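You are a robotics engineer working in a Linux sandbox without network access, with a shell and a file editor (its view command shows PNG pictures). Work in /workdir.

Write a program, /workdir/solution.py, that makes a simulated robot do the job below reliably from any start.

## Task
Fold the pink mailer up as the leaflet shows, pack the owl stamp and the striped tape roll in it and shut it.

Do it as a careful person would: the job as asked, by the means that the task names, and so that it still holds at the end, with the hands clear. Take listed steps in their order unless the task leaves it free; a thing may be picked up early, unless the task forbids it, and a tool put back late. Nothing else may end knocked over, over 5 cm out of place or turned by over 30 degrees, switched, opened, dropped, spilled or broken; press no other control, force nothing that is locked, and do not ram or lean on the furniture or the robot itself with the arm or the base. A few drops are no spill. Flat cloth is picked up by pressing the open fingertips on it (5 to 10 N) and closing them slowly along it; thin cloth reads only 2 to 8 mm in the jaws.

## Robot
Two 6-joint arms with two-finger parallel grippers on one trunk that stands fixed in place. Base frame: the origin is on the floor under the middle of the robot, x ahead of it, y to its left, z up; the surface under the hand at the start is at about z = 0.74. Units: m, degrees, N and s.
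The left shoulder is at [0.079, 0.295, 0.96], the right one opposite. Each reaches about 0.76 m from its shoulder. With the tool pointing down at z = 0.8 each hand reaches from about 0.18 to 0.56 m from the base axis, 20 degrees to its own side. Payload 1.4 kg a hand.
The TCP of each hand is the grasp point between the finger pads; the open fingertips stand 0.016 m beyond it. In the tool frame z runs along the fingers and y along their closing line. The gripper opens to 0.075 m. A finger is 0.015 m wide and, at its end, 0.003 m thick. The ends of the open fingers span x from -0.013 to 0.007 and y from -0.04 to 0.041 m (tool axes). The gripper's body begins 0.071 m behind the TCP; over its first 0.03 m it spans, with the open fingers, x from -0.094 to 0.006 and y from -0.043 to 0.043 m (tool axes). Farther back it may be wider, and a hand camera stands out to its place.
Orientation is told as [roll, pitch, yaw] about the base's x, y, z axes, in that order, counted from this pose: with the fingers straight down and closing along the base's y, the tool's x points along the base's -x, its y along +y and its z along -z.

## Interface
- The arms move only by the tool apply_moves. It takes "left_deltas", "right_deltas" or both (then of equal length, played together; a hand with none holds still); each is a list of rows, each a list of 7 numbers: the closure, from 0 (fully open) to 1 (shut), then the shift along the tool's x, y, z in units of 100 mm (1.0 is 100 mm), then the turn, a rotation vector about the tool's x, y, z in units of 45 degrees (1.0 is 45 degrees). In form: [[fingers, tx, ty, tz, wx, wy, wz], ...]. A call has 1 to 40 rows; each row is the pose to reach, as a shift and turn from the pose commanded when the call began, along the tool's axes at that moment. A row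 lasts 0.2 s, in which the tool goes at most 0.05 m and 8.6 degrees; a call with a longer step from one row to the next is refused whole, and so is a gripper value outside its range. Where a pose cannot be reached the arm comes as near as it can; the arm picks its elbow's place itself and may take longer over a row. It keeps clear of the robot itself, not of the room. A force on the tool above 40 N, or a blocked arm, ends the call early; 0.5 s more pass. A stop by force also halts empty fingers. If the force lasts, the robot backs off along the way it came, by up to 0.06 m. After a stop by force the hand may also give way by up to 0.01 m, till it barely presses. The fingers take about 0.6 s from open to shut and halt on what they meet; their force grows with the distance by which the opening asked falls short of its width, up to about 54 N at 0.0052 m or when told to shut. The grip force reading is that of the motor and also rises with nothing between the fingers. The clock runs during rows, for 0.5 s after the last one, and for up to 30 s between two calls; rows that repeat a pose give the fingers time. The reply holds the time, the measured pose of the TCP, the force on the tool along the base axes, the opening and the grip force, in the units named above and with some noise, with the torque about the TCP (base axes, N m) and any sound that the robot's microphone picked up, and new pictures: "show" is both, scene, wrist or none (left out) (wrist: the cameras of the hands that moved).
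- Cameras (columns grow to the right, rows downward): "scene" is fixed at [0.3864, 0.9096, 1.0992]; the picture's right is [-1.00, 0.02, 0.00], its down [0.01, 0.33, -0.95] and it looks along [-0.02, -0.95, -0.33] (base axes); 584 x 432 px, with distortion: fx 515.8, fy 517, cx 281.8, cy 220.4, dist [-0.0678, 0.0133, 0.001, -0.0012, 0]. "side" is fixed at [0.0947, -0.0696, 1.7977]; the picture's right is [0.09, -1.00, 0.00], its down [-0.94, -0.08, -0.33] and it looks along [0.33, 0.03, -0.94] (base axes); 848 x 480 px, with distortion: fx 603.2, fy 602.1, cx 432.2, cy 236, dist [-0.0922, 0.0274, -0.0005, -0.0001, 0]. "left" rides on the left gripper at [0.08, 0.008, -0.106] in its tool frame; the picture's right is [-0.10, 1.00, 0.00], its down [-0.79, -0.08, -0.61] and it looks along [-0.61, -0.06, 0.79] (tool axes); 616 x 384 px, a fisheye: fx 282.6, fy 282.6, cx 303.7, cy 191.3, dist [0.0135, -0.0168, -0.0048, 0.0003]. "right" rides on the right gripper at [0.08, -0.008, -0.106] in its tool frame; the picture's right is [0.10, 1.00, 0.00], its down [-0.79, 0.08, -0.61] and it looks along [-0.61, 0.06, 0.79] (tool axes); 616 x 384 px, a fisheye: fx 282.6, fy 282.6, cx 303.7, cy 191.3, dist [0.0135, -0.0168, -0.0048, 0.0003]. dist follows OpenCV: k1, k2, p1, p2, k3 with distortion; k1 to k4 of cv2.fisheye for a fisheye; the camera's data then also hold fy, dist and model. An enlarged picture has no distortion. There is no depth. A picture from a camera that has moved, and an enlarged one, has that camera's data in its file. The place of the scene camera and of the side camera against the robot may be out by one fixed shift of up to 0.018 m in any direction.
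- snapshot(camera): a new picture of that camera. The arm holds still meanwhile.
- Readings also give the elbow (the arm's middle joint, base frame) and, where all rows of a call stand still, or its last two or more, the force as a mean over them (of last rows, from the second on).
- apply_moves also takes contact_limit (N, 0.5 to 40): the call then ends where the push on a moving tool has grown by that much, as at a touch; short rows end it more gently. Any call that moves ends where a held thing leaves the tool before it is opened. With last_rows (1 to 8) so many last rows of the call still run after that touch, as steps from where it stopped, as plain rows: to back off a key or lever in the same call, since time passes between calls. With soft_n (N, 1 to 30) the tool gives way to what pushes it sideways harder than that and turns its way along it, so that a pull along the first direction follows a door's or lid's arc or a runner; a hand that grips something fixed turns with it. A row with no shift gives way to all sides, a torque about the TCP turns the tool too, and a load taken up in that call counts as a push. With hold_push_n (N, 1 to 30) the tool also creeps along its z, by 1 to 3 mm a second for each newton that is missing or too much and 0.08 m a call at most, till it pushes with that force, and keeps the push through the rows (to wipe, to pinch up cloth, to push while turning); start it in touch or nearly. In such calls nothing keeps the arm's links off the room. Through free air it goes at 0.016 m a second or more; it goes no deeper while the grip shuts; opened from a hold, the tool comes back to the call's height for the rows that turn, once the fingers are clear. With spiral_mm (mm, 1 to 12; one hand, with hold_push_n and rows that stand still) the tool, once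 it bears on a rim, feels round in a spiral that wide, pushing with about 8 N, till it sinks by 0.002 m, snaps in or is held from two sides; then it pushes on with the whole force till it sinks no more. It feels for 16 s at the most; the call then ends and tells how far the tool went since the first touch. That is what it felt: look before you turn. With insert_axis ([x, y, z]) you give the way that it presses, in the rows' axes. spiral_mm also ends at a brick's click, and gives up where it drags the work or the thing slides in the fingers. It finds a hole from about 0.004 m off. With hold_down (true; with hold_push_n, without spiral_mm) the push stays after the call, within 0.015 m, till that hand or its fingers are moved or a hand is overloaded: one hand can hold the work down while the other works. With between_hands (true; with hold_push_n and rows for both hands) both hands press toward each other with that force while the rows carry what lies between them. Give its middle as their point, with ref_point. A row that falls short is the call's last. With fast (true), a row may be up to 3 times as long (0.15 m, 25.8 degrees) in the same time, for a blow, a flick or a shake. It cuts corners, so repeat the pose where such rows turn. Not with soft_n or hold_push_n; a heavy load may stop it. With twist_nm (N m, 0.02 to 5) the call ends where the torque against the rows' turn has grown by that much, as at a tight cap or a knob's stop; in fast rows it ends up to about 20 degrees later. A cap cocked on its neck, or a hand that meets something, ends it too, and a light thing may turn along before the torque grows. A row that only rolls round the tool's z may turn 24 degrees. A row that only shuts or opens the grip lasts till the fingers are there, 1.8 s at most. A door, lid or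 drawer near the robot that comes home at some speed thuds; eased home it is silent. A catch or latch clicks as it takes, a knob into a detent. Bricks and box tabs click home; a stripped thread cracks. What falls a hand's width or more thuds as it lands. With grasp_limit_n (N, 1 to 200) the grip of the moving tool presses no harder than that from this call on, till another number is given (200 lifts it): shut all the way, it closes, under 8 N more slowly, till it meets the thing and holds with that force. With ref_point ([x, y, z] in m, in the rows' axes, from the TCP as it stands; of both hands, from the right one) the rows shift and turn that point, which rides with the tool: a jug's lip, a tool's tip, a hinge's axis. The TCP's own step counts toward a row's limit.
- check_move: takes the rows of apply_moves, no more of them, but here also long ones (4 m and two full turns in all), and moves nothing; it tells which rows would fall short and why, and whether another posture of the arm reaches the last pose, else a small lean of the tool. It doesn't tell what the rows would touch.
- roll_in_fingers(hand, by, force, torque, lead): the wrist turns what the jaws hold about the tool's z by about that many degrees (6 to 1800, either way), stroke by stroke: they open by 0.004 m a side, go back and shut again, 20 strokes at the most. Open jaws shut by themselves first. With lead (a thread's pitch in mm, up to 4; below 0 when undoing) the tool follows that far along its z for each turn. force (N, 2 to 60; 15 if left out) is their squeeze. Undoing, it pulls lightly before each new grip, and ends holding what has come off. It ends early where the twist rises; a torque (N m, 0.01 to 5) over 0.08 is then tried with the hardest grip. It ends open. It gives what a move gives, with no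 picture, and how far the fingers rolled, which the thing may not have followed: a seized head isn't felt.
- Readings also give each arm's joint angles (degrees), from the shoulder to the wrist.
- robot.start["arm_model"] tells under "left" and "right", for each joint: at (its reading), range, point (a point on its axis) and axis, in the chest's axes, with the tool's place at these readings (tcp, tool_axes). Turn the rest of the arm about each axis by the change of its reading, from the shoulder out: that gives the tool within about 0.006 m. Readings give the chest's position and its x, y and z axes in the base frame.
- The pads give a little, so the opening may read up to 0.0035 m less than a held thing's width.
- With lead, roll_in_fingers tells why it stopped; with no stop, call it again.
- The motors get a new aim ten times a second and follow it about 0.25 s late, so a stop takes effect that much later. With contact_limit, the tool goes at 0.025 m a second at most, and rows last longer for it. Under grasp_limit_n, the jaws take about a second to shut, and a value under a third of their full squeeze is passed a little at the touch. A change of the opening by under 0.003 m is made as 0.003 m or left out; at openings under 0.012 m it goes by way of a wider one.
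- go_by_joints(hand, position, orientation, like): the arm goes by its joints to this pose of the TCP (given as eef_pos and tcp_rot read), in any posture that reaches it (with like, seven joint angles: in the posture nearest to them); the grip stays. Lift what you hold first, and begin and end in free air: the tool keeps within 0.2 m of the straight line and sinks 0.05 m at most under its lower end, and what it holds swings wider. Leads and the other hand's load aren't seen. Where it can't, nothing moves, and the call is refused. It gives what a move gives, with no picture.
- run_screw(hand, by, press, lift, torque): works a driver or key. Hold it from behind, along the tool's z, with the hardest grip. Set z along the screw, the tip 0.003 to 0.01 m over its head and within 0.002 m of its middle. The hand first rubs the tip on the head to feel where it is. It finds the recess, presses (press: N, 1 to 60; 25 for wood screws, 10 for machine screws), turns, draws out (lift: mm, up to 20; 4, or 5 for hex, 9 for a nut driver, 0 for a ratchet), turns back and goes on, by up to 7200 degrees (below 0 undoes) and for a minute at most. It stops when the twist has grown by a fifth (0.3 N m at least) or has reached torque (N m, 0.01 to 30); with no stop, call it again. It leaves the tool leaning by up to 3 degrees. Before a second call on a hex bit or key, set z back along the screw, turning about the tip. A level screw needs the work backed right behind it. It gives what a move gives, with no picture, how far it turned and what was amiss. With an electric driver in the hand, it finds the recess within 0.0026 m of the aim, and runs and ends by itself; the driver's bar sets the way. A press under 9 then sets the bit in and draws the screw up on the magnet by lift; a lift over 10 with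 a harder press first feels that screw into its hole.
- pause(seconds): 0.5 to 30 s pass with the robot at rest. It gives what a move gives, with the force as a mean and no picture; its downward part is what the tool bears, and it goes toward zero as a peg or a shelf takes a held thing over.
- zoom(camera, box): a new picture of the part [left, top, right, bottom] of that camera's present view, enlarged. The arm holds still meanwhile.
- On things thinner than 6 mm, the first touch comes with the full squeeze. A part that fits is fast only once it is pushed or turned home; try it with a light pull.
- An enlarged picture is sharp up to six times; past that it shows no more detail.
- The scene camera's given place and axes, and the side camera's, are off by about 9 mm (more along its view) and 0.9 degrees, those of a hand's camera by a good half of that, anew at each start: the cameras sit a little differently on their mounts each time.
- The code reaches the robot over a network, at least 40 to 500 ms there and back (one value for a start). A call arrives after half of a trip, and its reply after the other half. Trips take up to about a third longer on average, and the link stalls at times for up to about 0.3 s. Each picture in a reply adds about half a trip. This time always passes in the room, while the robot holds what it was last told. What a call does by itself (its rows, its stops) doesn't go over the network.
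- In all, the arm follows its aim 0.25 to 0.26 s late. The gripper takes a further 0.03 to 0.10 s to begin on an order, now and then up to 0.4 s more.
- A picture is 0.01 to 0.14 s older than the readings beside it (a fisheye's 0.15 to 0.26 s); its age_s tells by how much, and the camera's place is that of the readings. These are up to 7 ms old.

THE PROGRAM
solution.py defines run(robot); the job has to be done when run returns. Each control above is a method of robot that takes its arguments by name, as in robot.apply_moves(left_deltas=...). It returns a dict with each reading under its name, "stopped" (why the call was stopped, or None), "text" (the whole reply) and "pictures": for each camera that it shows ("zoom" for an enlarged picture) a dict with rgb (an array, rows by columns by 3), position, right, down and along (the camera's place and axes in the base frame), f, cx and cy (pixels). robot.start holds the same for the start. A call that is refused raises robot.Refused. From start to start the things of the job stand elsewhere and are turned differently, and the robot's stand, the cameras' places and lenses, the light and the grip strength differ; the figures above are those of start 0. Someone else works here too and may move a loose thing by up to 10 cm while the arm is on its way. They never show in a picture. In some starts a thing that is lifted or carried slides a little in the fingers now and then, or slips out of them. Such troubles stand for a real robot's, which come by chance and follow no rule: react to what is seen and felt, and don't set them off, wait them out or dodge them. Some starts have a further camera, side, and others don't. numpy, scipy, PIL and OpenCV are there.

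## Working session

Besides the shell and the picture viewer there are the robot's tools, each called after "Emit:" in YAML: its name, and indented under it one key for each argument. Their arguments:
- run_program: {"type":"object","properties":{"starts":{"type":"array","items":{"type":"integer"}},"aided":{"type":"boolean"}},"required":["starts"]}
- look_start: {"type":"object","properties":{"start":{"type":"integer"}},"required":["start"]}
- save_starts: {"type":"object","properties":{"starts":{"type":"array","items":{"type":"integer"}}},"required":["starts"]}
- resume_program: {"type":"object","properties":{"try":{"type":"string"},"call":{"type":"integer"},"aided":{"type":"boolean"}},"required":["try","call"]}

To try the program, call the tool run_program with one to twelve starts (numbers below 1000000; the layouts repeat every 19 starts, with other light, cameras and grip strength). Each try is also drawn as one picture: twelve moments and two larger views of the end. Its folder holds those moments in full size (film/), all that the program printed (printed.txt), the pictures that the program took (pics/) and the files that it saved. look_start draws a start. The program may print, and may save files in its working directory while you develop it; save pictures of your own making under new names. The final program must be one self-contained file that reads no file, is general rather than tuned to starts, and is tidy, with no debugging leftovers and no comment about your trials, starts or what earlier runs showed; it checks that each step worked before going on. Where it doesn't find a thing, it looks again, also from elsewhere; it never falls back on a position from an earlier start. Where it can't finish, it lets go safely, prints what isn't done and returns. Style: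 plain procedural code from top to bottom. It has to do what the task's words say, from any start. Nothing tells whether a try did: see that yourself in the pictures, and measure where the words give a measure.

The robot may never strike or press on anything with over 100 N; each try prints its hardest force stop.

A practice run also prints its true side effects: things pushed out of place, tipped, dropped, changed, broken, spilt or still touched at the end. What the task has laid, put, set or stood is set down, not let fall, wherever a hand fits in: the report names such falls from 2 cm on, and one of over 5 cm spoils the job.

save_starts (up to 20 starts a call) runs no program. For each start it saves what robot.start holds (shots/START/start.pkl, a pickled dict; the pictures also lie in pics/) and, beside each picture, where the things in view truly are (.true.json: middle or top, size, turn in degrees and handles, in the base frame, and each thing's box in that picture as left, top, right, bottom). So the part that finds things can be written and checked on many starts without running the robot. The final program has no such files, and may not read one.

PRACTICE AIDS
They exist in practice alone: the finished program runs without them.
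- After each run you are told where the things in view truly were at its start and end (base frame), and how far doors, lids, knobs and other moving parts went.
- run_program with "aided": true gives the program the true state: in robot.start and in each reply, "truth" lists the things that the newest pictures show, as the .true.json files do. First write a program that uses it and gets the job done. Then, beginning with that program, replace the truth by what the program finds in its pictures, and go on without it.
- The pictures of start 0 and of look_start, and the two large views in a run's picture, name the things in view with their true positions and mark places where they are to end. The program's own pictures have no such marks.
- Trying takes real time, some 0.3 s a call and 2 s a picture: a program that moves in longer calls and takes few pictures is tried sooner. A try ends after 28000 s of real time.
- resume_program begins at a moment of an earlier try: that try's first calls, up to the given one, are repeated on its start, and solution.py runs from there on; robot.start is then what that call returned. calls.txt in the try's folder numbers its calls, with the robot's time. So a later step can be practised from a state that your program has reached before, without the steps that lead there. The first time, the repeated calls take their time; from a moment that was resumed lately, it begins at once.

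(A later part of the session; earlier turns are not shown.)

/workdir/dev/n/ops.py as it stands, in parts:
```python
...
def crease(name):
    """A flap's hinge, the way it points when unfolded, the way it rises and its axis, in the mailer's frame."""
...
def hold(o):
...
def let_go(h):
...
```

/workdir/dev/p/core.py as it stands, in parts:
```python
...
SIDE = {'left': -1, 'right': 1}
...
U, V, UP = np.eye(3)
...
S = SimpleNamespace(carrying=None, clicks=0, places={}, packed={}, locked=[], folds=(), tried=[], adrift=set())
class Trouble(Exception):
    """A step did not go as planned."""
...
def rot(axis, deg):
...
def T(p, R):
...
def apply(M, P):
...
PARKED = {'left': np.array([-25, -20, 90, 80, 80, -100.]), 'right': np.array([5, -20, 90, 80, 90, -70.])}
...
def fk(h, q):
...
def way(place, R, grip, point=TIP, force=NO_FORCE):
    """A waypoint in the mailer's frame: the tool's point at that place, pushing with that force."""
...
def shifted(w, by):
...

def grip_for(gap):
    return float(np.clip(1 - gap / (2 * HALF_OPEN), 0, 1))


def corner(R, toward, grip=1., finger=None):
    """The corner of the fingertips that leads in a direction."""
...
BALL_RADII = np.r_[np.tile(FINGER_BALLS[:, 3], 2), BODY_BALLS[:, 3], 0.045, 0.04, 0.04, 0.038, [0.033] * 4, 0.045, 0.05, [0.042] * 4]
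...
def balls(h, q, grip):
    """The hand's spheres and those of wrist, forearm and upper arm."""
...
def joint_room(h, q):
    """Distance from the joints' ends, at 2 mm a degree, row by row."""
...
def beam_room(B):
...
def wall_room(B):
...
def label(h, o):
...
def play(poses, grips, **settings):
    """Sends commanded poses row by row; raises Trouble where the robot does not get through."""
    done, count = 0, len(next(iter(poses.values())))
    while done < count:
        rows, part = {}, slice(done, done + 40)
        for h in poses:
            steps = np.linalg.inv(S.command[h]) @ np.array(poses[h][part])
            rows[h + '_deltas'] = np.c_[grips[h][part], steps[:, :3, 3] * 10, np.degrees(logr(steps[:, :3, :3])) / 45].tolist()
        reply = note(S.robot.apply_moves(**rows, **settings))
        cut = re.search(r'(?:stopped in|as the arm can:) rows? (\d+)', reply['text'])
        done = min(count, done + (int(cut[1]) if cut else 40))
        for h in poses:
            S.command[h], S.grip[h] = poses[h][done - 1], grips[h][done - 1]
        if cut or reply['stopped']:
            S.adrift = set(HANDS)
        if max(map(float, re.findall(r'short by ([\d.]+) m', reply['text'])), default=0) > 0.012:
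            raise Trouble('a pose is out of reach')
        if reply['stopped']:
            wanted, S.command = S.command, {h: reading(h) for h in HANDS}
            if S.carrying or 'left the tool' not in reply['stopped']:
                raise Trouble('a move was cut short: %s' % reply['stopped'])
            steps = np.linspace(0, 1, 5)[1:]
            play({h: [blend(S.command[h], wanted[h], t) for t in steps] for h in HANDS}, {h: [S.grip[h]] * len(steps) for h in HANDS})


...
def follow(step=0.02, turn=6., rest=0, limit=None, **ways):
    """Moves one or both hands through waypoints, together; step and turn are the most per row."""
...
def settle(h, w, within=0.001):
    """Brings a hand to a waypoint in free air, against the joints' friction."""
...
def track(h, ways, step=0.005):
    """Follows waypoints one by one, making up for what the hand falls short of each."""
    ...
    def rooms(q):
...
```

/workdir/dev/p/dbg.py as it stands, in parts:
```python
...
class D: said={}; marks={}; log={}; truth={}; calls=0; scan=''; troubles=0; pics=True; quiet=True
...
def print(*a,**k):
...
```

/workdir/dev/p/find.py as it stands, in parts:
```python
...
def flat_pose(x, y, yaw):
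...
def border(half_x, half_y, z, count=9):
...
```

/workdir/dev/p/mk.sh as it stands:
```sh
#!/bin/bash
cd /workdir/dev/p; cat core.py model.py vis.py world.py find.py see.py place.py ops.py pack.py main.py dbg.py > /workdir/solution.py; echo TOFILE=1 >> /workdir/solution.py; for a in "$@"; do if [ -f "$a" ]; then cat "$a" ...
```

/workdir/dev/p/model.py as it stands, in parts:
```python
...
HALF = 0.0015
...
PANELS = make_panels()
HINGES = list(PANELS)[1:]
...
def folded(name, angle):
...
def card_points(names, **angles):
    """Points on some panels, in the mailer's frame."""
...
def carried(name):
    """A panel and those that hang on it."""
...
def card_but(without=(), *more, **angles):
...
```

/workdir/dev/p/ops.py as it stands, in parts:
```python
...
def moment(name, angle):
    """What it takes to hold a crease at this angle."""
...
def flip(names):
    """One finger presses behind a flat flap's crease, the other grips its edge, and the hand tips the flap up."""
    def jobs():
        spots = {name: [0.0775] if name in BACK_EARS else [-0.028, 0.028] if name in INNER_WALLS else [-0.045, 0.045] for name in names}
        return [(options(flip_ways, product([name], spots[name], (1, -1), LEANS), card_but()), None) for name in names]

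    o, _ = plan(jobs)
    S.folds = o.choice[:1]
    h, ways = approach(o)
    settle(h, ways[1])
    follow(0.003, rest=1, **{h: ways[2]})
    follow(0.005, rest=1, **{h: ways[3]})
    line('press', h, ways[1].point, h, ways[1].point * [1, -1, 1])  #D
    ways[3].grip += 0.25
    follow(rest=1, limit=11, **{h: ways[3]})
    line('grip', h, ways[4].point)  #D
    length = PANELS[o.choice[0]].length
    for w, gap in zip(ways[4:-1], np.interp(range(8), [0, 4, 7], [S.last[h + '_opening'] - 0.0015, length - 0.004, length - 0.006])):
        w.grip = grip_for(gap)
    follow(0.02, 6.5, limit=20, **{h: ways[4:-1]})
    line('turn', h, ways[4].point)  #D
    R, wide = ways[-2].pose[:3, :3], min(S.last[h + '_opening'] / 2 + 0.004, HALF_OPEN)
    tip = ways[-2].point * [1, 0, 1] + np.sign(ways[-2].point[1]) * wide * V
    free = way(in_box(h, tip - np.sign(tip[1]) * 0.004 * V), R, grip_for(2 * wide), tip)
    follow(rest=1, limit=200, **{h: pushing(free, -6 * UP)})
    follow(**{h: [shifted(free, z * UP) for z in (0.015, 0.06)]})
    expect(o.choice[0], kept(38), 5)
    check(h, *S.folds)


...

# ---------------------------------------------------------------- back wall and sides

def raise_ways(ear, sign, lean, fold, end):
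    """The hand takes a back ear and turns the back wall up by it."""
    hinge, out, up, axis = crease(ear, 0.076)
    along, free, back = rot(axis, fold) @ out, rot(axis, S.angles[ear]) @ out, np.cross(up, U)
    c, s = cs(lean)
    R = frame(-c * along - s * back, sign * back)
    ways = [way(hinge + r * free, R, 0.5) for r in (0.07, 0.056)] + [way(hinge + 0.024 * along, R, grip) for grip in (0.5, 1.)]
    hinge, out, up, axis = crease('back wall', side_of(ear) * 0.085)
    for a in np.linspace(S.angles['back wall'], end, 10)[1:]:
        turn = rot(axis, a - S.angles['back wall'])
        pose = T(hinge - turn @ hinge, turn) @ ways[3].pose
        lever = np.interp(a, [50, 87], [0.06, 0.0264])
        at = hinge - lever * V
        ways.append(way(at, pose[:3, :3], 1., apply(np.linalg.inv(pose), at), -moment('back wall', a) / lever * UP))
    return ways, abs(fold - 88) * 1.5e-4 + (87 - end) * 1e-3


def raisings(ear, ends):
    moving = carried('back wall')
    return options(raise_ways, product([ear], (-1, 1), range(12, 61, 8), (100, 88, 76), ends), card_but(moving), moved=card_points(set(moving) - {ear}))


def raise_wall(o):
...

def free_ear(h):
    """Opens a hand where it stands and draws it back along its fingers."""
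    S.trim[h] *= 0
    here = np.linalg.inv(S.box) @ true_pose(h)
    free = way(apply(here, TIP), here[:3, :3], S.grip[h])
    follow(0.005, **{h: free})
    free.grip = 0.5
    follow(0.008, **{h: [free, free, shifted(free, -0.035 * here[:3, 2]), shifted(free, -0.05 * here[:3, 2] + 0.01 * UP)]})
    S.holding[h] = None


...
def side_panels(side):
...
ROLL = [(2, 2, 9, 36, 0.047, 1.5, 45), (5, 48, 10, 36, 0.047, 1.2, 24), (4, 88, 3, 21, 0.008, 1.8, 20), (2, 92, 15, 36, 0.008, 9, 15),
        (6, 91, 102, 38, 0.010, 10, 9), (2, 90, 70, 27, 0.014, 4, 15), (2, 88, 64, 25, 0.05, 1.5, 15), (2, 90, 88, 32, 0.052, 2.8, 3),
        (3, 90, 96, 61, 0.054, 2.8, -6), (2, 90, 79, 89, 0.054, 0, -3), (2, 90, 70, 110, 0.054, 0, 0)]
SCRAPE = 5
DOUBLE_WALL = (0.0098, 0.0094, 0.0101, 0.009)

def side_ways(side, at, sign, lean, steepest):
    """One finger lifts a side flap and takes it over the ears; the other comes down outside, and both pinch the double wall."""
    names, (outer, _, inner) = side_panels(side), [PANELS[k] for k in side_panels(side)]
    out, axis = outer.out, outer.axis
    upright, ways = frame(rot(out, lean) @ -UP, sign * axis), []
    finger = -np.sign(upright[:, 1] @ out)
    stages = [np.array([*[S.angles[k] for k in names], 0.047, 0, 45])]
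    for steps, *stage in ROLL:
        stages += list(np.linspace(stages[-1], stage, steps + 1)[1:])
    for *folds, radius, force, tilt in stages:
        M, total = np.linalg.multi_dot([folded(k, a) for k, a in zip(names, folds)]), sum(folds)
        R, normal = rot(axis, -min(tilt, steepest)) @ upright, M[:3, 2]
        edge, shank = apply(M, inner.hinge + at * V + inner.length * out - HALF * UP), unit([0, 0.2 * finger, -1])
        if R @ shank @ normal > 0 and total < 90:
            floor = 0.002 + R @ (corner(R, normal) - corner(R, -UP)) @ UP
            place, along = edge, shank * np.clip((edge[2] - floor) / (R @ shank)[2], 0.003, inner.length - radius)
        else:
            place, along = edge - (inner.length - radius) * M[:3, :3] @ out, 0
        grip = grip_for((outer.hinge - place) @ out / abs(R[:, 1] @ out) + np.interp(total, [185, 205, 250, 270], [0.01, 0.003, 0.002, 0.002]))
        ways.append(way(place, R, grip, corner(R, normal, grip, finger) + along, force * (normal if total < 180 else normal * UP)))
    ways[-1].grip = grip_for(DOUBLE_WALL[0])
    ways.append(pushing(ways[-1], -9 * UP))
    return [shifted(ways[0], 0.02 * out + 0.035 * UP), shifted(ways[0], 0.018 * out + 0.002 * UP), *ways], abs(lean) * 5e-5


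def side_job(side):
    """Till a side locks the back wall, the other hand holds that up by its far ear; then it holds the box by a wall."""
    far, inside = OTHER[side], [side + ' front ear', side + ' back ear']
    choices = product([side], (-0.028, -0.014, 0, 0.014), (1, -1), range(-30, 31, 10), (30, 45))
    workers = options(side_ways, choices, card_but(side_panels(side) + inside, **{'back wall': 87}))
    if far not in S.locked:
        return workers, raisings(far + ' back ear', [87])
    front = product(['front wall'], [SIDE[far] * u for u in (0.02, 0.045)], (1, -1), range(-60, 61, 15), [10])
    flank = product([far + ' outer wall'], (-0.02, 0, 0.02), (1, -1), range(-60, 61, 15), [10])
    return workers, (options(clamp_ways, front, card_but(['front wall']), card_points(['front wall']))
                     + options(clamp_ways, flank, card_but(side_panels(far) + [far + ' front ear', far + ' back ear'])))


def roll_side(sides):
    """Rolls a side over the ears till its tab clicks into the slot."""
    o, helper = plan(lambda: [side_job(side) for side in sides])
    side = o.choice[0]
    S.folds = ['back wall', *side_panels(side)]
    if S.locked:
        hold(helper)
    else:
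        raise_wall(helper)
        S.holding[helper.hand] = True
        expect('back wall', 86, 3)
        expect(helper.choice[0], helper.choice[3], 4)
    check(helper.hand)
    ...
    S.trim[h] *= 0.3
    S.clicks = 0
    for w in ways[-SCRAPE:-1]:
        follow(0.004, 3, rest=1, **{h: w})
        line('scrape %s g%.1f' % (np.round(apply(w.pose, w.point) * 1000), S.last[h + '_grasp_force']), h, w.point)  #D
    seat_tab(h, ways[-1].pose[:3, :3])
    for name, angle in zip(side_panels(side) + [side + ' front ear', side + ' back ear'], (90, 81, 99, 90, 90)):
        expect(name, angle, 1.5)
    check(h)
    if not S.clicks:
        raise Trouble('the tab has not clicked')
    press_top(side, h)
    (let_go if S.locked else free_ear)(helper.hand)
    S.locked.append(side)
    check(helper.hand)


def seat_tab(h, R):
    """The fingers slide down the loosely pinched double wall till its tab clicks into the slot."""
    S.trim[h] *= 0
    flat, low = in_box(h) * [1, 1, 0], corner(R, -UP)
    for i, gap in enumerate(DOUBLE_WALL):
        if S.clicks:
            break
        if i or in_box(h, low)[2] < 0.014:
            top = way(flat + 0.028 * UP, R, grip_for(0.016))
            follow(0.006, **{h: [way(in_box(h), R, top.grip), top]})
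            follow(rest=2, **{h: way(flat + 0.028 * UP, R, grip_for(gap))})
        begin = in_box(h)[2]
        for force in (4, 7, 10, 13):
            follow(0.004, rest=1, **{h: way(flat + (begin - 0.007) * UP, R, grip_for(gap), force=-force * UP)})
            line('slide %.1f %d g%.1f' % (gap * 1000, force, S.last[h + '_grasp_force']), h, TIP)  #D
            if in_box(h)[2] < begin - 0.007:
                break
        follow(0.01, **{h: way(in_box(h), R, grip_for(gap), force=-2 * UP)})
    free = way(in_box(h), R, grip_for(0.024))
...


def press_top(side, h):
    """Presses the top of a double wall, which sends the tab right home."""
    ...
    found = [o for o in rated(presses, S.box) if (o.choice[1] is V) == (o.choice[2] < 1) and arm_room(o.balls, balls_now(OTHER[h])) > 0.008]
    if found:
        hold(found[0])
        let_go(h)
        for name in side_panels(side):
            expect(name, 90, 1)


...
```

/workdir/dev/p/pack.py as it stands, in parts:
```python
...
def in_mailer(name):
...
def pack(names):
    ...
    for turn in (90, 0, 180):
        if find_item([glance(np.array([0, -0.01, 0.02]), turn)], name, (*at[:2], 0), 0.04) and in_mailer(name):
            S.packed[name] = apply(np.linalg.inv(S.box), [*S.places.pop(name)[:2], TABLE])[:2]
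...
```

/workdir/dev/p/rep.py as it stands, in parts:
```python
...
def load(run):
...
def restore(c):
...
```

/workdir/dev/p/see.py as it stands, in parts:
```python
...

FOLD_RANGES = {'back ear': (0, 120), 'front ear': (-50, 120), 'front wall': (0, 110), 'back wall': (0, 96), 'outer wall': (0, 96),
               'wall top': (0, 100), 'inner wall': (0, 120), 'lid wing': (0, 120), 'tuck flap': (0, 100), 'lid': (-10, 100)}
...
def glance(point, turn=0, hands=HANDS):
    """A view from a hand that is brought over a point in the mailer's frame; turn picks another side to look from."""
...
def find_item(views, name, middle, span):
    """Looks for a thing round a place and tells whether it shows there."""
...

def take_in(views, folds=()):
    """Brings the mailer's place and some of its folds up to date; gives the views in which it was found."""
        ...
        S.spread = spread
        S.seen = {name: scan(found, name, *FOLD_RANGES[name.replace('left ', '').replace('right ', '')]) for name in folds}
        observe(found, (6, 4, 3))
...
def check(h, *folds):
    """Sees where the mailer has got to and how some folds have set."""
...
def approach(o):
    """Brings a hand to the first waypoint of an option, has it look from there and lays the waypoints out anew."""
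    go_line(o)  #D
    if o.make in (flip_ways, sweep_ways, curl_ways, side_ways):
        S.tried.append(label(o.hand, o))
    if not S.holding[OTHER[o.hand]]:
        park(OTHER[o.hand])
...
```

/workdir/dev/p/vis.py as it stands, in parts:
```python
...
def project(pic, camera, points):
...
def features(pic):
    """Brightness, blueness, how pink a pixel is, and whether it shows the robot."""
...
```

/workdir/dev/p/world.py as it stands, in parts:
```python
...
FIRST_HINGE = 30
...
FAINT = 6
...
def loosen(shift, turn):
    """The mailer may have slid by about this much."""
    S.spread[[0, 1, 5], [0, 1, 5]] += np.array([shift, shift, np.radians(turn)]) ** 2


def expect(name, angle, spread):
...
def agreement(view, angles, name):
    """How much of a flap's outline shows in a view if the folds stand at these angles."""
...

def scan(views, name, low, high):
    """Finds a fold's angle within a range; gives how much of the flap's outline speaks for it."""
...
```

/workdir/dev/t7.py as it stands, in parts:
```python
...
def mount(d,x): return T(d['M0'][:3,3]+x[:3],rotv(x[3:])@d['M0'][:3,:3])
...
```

```bash
cd /workdir/dev/p
cat > sub.py <<'E'
def sub(f,a,b):
    s=open(f).read(); assert s.count(a)==1,(f,a,s.count(a)); open(f,'w').write(s.replace(a,b))
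def between(f,a,b,new):
    s=open(f).read(); i=s.index(a); j=s.index(b,i) if b else len(s); open(f,'w').write(s[:i]+new+s[j:])
E
python3 - <<'E'
from sub import *
sub('core.py',"done, count = 0, len(next(iter(poses.values())))","done, short, count = 0, 0, len(next(iter(poses.values())))")
sub('core.py',"""        if max(map(float, re.findall(r'short by ([\\d.]+) m', reply['text'])), default=0) > 0.012:
""","""        short += sum(map(float, re.findall(r'short by ([\\d.]+) m', reply['text'])))
        if short > 0.015:
""")
sub('core.py','''def grip_for(gap):''','''def swung(w, hinge, axis, angle):
    """A waypoint turned round a line; its force stays."""
    R = rot(axis, angle)
    return SimpleNamespace(**{**vars(w), 'pose': T(hinge - R @ hinge, R) @ w.pose})


def grip_for(gap):''')
# back wall
between('ops.py',"    for a in np.linspace(S.angles['back wall'], end, 10)[1:]:","def raisings","""    for a in np.linspace(S.angles['back wall'], end, 10)[1:]:
        pose, lever = swung(ways[3], hinge, axis, a - S.angles['back wall']).pose, np.interp(a, [50, 87], [0.06, 0.0264])
        at = hinge - lever * V
        ways.append(way(at, pose[:3, :3], 1., apply(np.linalg.inv(pose), at), -moment('back wall', a) / lever * UP))
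    return ways, abs(fold - 88) * 1.5e-4 + max(0, 87 - end) * 1e-3


""")
sub('ops.py','''def free_ear(h):
    """Opens a hand where it stands and draws it back along its fingers."""''','''def hold_wall_up(o):
    """Raises the back wall till it is seen to stand square, for else its ears are in the way of the sides."""
    h, ways = raise_wall(o)
    S.holding[h], w, (hinge, _, _, axis) = True, ways[-1], crease('back wall')
    expect('back wall', SQUARE, 3)
    expect(o.choice[0], o.choice[3], 4)
    for _ in range(4):
        check(h, 'back wall')
        if abs(SQUARE - S.angles['back wall']) < 1.5:
            break
        w = swung(w, hinge, axis, np.clip(SQUARE - S.angles['back wall'], -5, 8))
        follow(0.004, 2, rest=1, **{h: w})
    if abs(SQUARE - S.angles['back wall']) > 5:
        raise Trouble('the back wall does not stand up')


def free_ear(h):
    """Opens a hand where it stands and draws it off the ear."""''')
sub('ops.py',"[free, free, shifted(free, -0.035 * here[:3, 2]), shifted(free, -0.05 * here[:3, 2] + 0.01 * UP)]","[free, free, shifted(free, -0.022 * here[:3, 2]), shifted(free, -0.032 * here[:3, 2] + 0.03 * UP)]")
sub('ops.py',"""# ---------------------------------------------------------------- back wall and sides
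""","""# ---------------------------------------------------------------- back wall and sides

SQUARE = 89.5

""")
between('ops.py',"    stages = [np.array([*[S.angles[k] for k in names], 0.047, 0, 45])]","    for *folds, radius, force, tilt in stages:","""    now, stages = [S.angles[k] for k in names], [np.array([0, 0, 17, 0.047, 0, 45])]
    for steps, *stage in ROLL:
        stages += list(np.linspace(stages[-1], stage, steps + 1)[1:])
    if sum(now) < 100:
        stages = [[*now, *stages[0][3:]]] + [stage for stage in stages if sum(stage[:3]) > sum(now) + 4]
    else:
        # It has been rolled before and has sprung open: the outer finger stands it up again.
        stages = [stage for stage in stages[-10:-4] if sum(stage[1:3]) > sum(now[1:])] + stages[-4:]
        for a in np.linspace(min(now[0], 88), 90, 5):
            M, R = folded(names[0], a), rot(axis, -min(steepest, 15 + 0.7 * (90 - a))) @ upright
            ways.append(way(apply(M, outer.hinge + at * V + 0.05 * out - HALF * UP), R, 0.15, corner(R, M[:3, 2], 0.15, -finger), 1.5 * M[:3, 2]))
""")
sub('ops.py',"card_but(side_panels(side) + inside, **{'back wall': 87})","card_but(side_panels(side) + inside, **{'back wall': SQUARE})")
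sub('ops.py',"raisings(far + ' back ear', [87])","raisings(far + ' back ear', [SQUARE])")
between('ops.py',"    S.folds = ['back wall', *side_panels(side)]","    h, ways = approach(o)\n    settle(h, ways[1], 0.0015)\n    track(h, ways[2:-SCRAPE]","""    S.folds = ['back wall', side + ' outer wall']
    if S.locked:
        hold(helper)
        check(helper.hand)
    else:
        hold_wall_up(helper)
""")
between('ops.py',"    check(h)\n    if not S.clicks:","def seat_tab","""    check(h, side + ' outer wall')
    if sum(S.angles[name] for name in side_panels(side)) < 255:
        raise Trouble('the side has sprung open')
    for name, angle in zip(side_panels(side), (90, 88, 92)):
        expect(name, angle, 1)
    for _ in range(3):
        press_top(side, h)
        if S.clicks:
            break
    else:
        raise Trouble('the tab has not clicked')
    (let_go if S.locked else free_ear)(helper.hand)
    S.locked.append(side)
    check(helper.hand)


""")
sub('ops.py',"DOUBLE_WALL = (0.0098, 0.0094, 0.0101, 0.009)","DOUBLE_WALL = (0.0098, 0.0094)")
sub('ops.py',"""    if found:
        hold(found[0])
        let_go(h)
        for name in side_panels(side):
            expect(name, 90, 1)
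""","""    if found:
        hold(found[0])
        let_go(h)
""")
sub('see.py',"(flip_ways, sweep_ways, curl_ways, side_ways)","(flip_ways, sweep_ways, curl_ways, side_ways)")
sub('see.py',"""    if o.make in (flip_ways, sweep_ways, curl_ways, side_ways):
        S.tried.append(label(o.hand, o))
""","""    S.tried.append(label(o.hand, o))
""")
# scans
between('see.py',"FOLD_RANGES =","MOVED =","""FOLD_RANGES = {'back ear': (0, 120), 'front ear': (-50, 120), 'front wall': (0, 110), 'back wall': (0, 96), 'inner wall': (0, 40),
               'lid wing': (0, 120), 'tuck flap': (0, 100), 'lid': (-10, 100)}
""")
sub('see.py',"scan(found, name, *FOLD_RANGES[name.replace('left ', '').replace('right ', '')])","scan(found, name, likely_folds(name))")
sub('see.py','''def take_in(views''','''def likely_folds(name):
    """The angles at which a fold may be found; a side's three folds are sought together."""
    if 'outer wall' in name:
        tops = {rest: np.interp(rest, [30, 75, 115, 180], [0, 48, 48, 80]) for rest in range(12, 185, 6)}
        return [dict(zip(carried(name), (a, top, rest - top))) for a in range(2, 91, 4) for rest, top in tops.items() if rest < 40 + 1.7 * a]
    low, high = FOLD_RANGES[name.replace('left ', '').replace('right ', '')]
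    return [{name: a} for a in range(low, high + 1, 2)]


def take_in(views''')
between('world.py',"def scan(",None,'''def scan(views, name, candidates):
    """Finds which of some settings of a flap's folds shows best; gives how much of its outline speaks for that."""
    scores = [sum(agreement(view, {**S.angles, **angles}, name) for view in views) for angles in candidates]
    for k, angle in candidates[np.argmax(scores)].items():
        expect(k, angle if max(scores) > FAINT else S.angles[k], 3)
    D.scan = ' '.join('%d' % x for x in scores[::2])  #D
    return max(scores)
''')
sub('world.py','''    """The mailer may have slid by about this much."""
    S.spread[[0, 1, 5], [0, 1, 5]] += np.array([shift, shift, np.radians(turn)]) ** 2
''','''    """The mailer may have slid by about this much, and the folds that are not locked may have given a little."""
    S.spread[[0, 1, 5], [0, 1, 5]] += np.array([shift, shift, np.radians(turn)]) ** 2
    for i, name in enumerate(HINGES, FIRST_HINGE):
        if abs(S.angles[name]) > 5 and ('lid' in name or name.split()[0] not in S.locked):
            S.spread[i, i] += np.radians(1.5) ** 2
''')
sub('pack.py',"""        if find_item([glance(np.array([0, -0.01, 0.02]), turn)], name, (*at[:2], 0), 0.04) and in_mailer(name):""","""        view = glance(np.array([0, -0.01, 0.02]), turn)
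        loosen(0.004, 2)
        take_in([view])
        if find_item([view], name, (*at[:2], 0), 0.04) and in_mailer(name):""")
E
grep -n "expect(name, angle, 1.5)" -B3 -A3 ops.py; cat > /tmp/pk.py <<'E'
exec(open('/workdir/dev/p/rep.py').read())
load('056_start6'); restore(481); rooms=pickle.load(open('/workdir/dev/p/rooms.pkl','rb'))
for h,c in (('right',481),('left',603)):
  v=[at(k) for k in range(c-3,c+1) if k in LOG and h in LOG[k]['r']['pictures']][0] if h=='right' else at(3,'left') if 'left' in LOG[3]['r']['pictures'] else at(4,'left')
  dark=cv2.dilate((v.features[...,3]>0).astype(np.uint8),np.ones((5,5)))
  mask=np.zeros_like(dark); cv2.fillPoly(mask,[np.array([(232,148),(150,250),(110,290),(150,384),(450,384),(490,290),(440,220),(382,135),(368,290),(215,285)])],1)
  mask[300:,130:470]=1
  rng=np.random.default_rng(0); pts=[]
  for i in range(40):
    M=flat_pose(rng.uniform(.32,.43),rng.uniform(.08,.22),rng.uniform(-130,-50)); pts.append(apply(M,card_points(PANELS)[::40]))
  box=np.concatenate(pts); tray=np.concatenate([apply(flat_pose(*r['tray']),border(.06,.09,0,3)) for r in rooms.values()]) if isinstance(rooms,dict) else np.concatenate([apply(flat_pose(*r['tray']),border(.06,.09,0,3)) for r in rooms])
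  def vis(q,P):
    cam=fk(h,q)[0][0]@S.mount[h]; px=project(v.pic,cam,P); ok=((px>8)&(px<[608,376])).all(1)&(np.hypot(*(px-[304,191]).T)<300); i=np.clip(px,0,[615,383]).astype(int)
    return (ok&(mask[i[:,1],i[:,0]]==0)).mean()
  q0=PARKED[h]; print(h,'now',vis(q0,box),vis(q0,tray),fk(h,q0)[0][0][:3,3].round(3)); res=[]
  for a,b,c6 in product(range(50,90,10),range(50,131,10),range(-110,111,10)):
    q=np.r_[q0[:3],a,b,c6]
    if joint_room(h,q[None])[0]>0.01:
        B=balls(h,q,0.); res.append((vis(q,box)+vis(q,tray)*(h=='right'),vis(q,box),vis(q,tray),a,b,c6,beam_room(B)[0],wall_room(B)[0],(B[0,:,1]*-SIDE[h]-BALL_RADII).min(),(B[0,:,0]+BALL_RADII).max(),(B[0,:33,2]-BALL_RADII[:33]).min()))
  B=balls(h,q0,0.); print(' inner',(B[0,:,1]*-SIDE[h]-BALL_RADII).min(),(B[0,:,0]+BALL_RADII).max(),wall_room(B),(B[0,:33,2]-BALL_RADII[:33]).min())
  for r in sorted(res)[::-1][:8]: print(np.round(r,2))
E
OMP_NUM_THREADS=1 python3 /tmp/pk.py
```

```text
336-        line('scrape %s g%.1f' % (np.round(apply(w.pose, w.point) * 1000), S.last[h + '_grasp_force']), h, w.point)  #D
337-    seat_tab(h, ways[-1].pose[:3, :3])
338-    for name, angle in zip(side_panels(side) + [side + ' front ear', side + ' back ear'], (90, 81, 99, 90, 90)):
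339:        expect(name, angle, 1.5)
340-    check(h, side + ' outer wall')
341-    if sum(S.angles[name] for name in side_panels(side)) < 255:
342-        raise Trouble('the side has sprung open')
right now 0.4738888888888889 0.9473684210526315 [0.309 -0.32 1.133]
 inner 0.2172420928408787 0.3517792735348209 [0.0383837] 1.099814136251463
[1.95 0.96 0.98 70 110 -40 0.11 0.06 0.23 0.37 1.12]
[1.93 0.98 0.96 80 110 -30 0.11 0.06 0.23 0.35 1.1]
[1.93 0.99 0.94 80 80 -100 0.11 0.05 0.2 0.37 1.11]
[1.92 1 0.92 80 100 -20 0.11 0.09 0.23 0.35 1.1]
[1.91 0.99 0.92 70 80 -110 0.11 0.06 0.19 0.41 1.13]
[1.9 0.95 0.95 80 100 -30 0.11 0.08 0.23 0.35 1.1]
[1.89 0.9 0.99 80 110 -20 0.11 0.07 0.23 0.35 1.1]
[1.89 0.96 0.93 70 70 -110 0.11 0.07 0.18 0.4 1.13]
left now 0.7811111111111111 0.6096491228070176 [0.298 0.426 1.14]
 inner 0.22036811255072386 0.3401830986550855 [0.680368] 1.1051771837271558
[1 1 0.34 60 60 110 0.11 0.68 0.22 0.42 1.18]
[1 1 0.93 70 80 -50 0.11 0.68 0.22 0.36 1.11]
[1 1 0.42 60 50 100 0.11 0.68 0.22 0.41 1.18]
[1 1 0.85 70 90 -50 0.11 0.68 0.22 0.35 1.11]
[1 1 0.73 80 90 -30 0.11 0.68 0.22 0.32 1.1]
[0.99 0.99 1 70 60 -80 0.11 0.68 0.22 0.38 1.13]
[0.99 0.99 1 60 60 -80 0.11 0.68 0.22 0.4 1.15]
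[0.99 0.99 0.83 70 50 -100 0.11 0.68 0.22 0.4 1.14]
```

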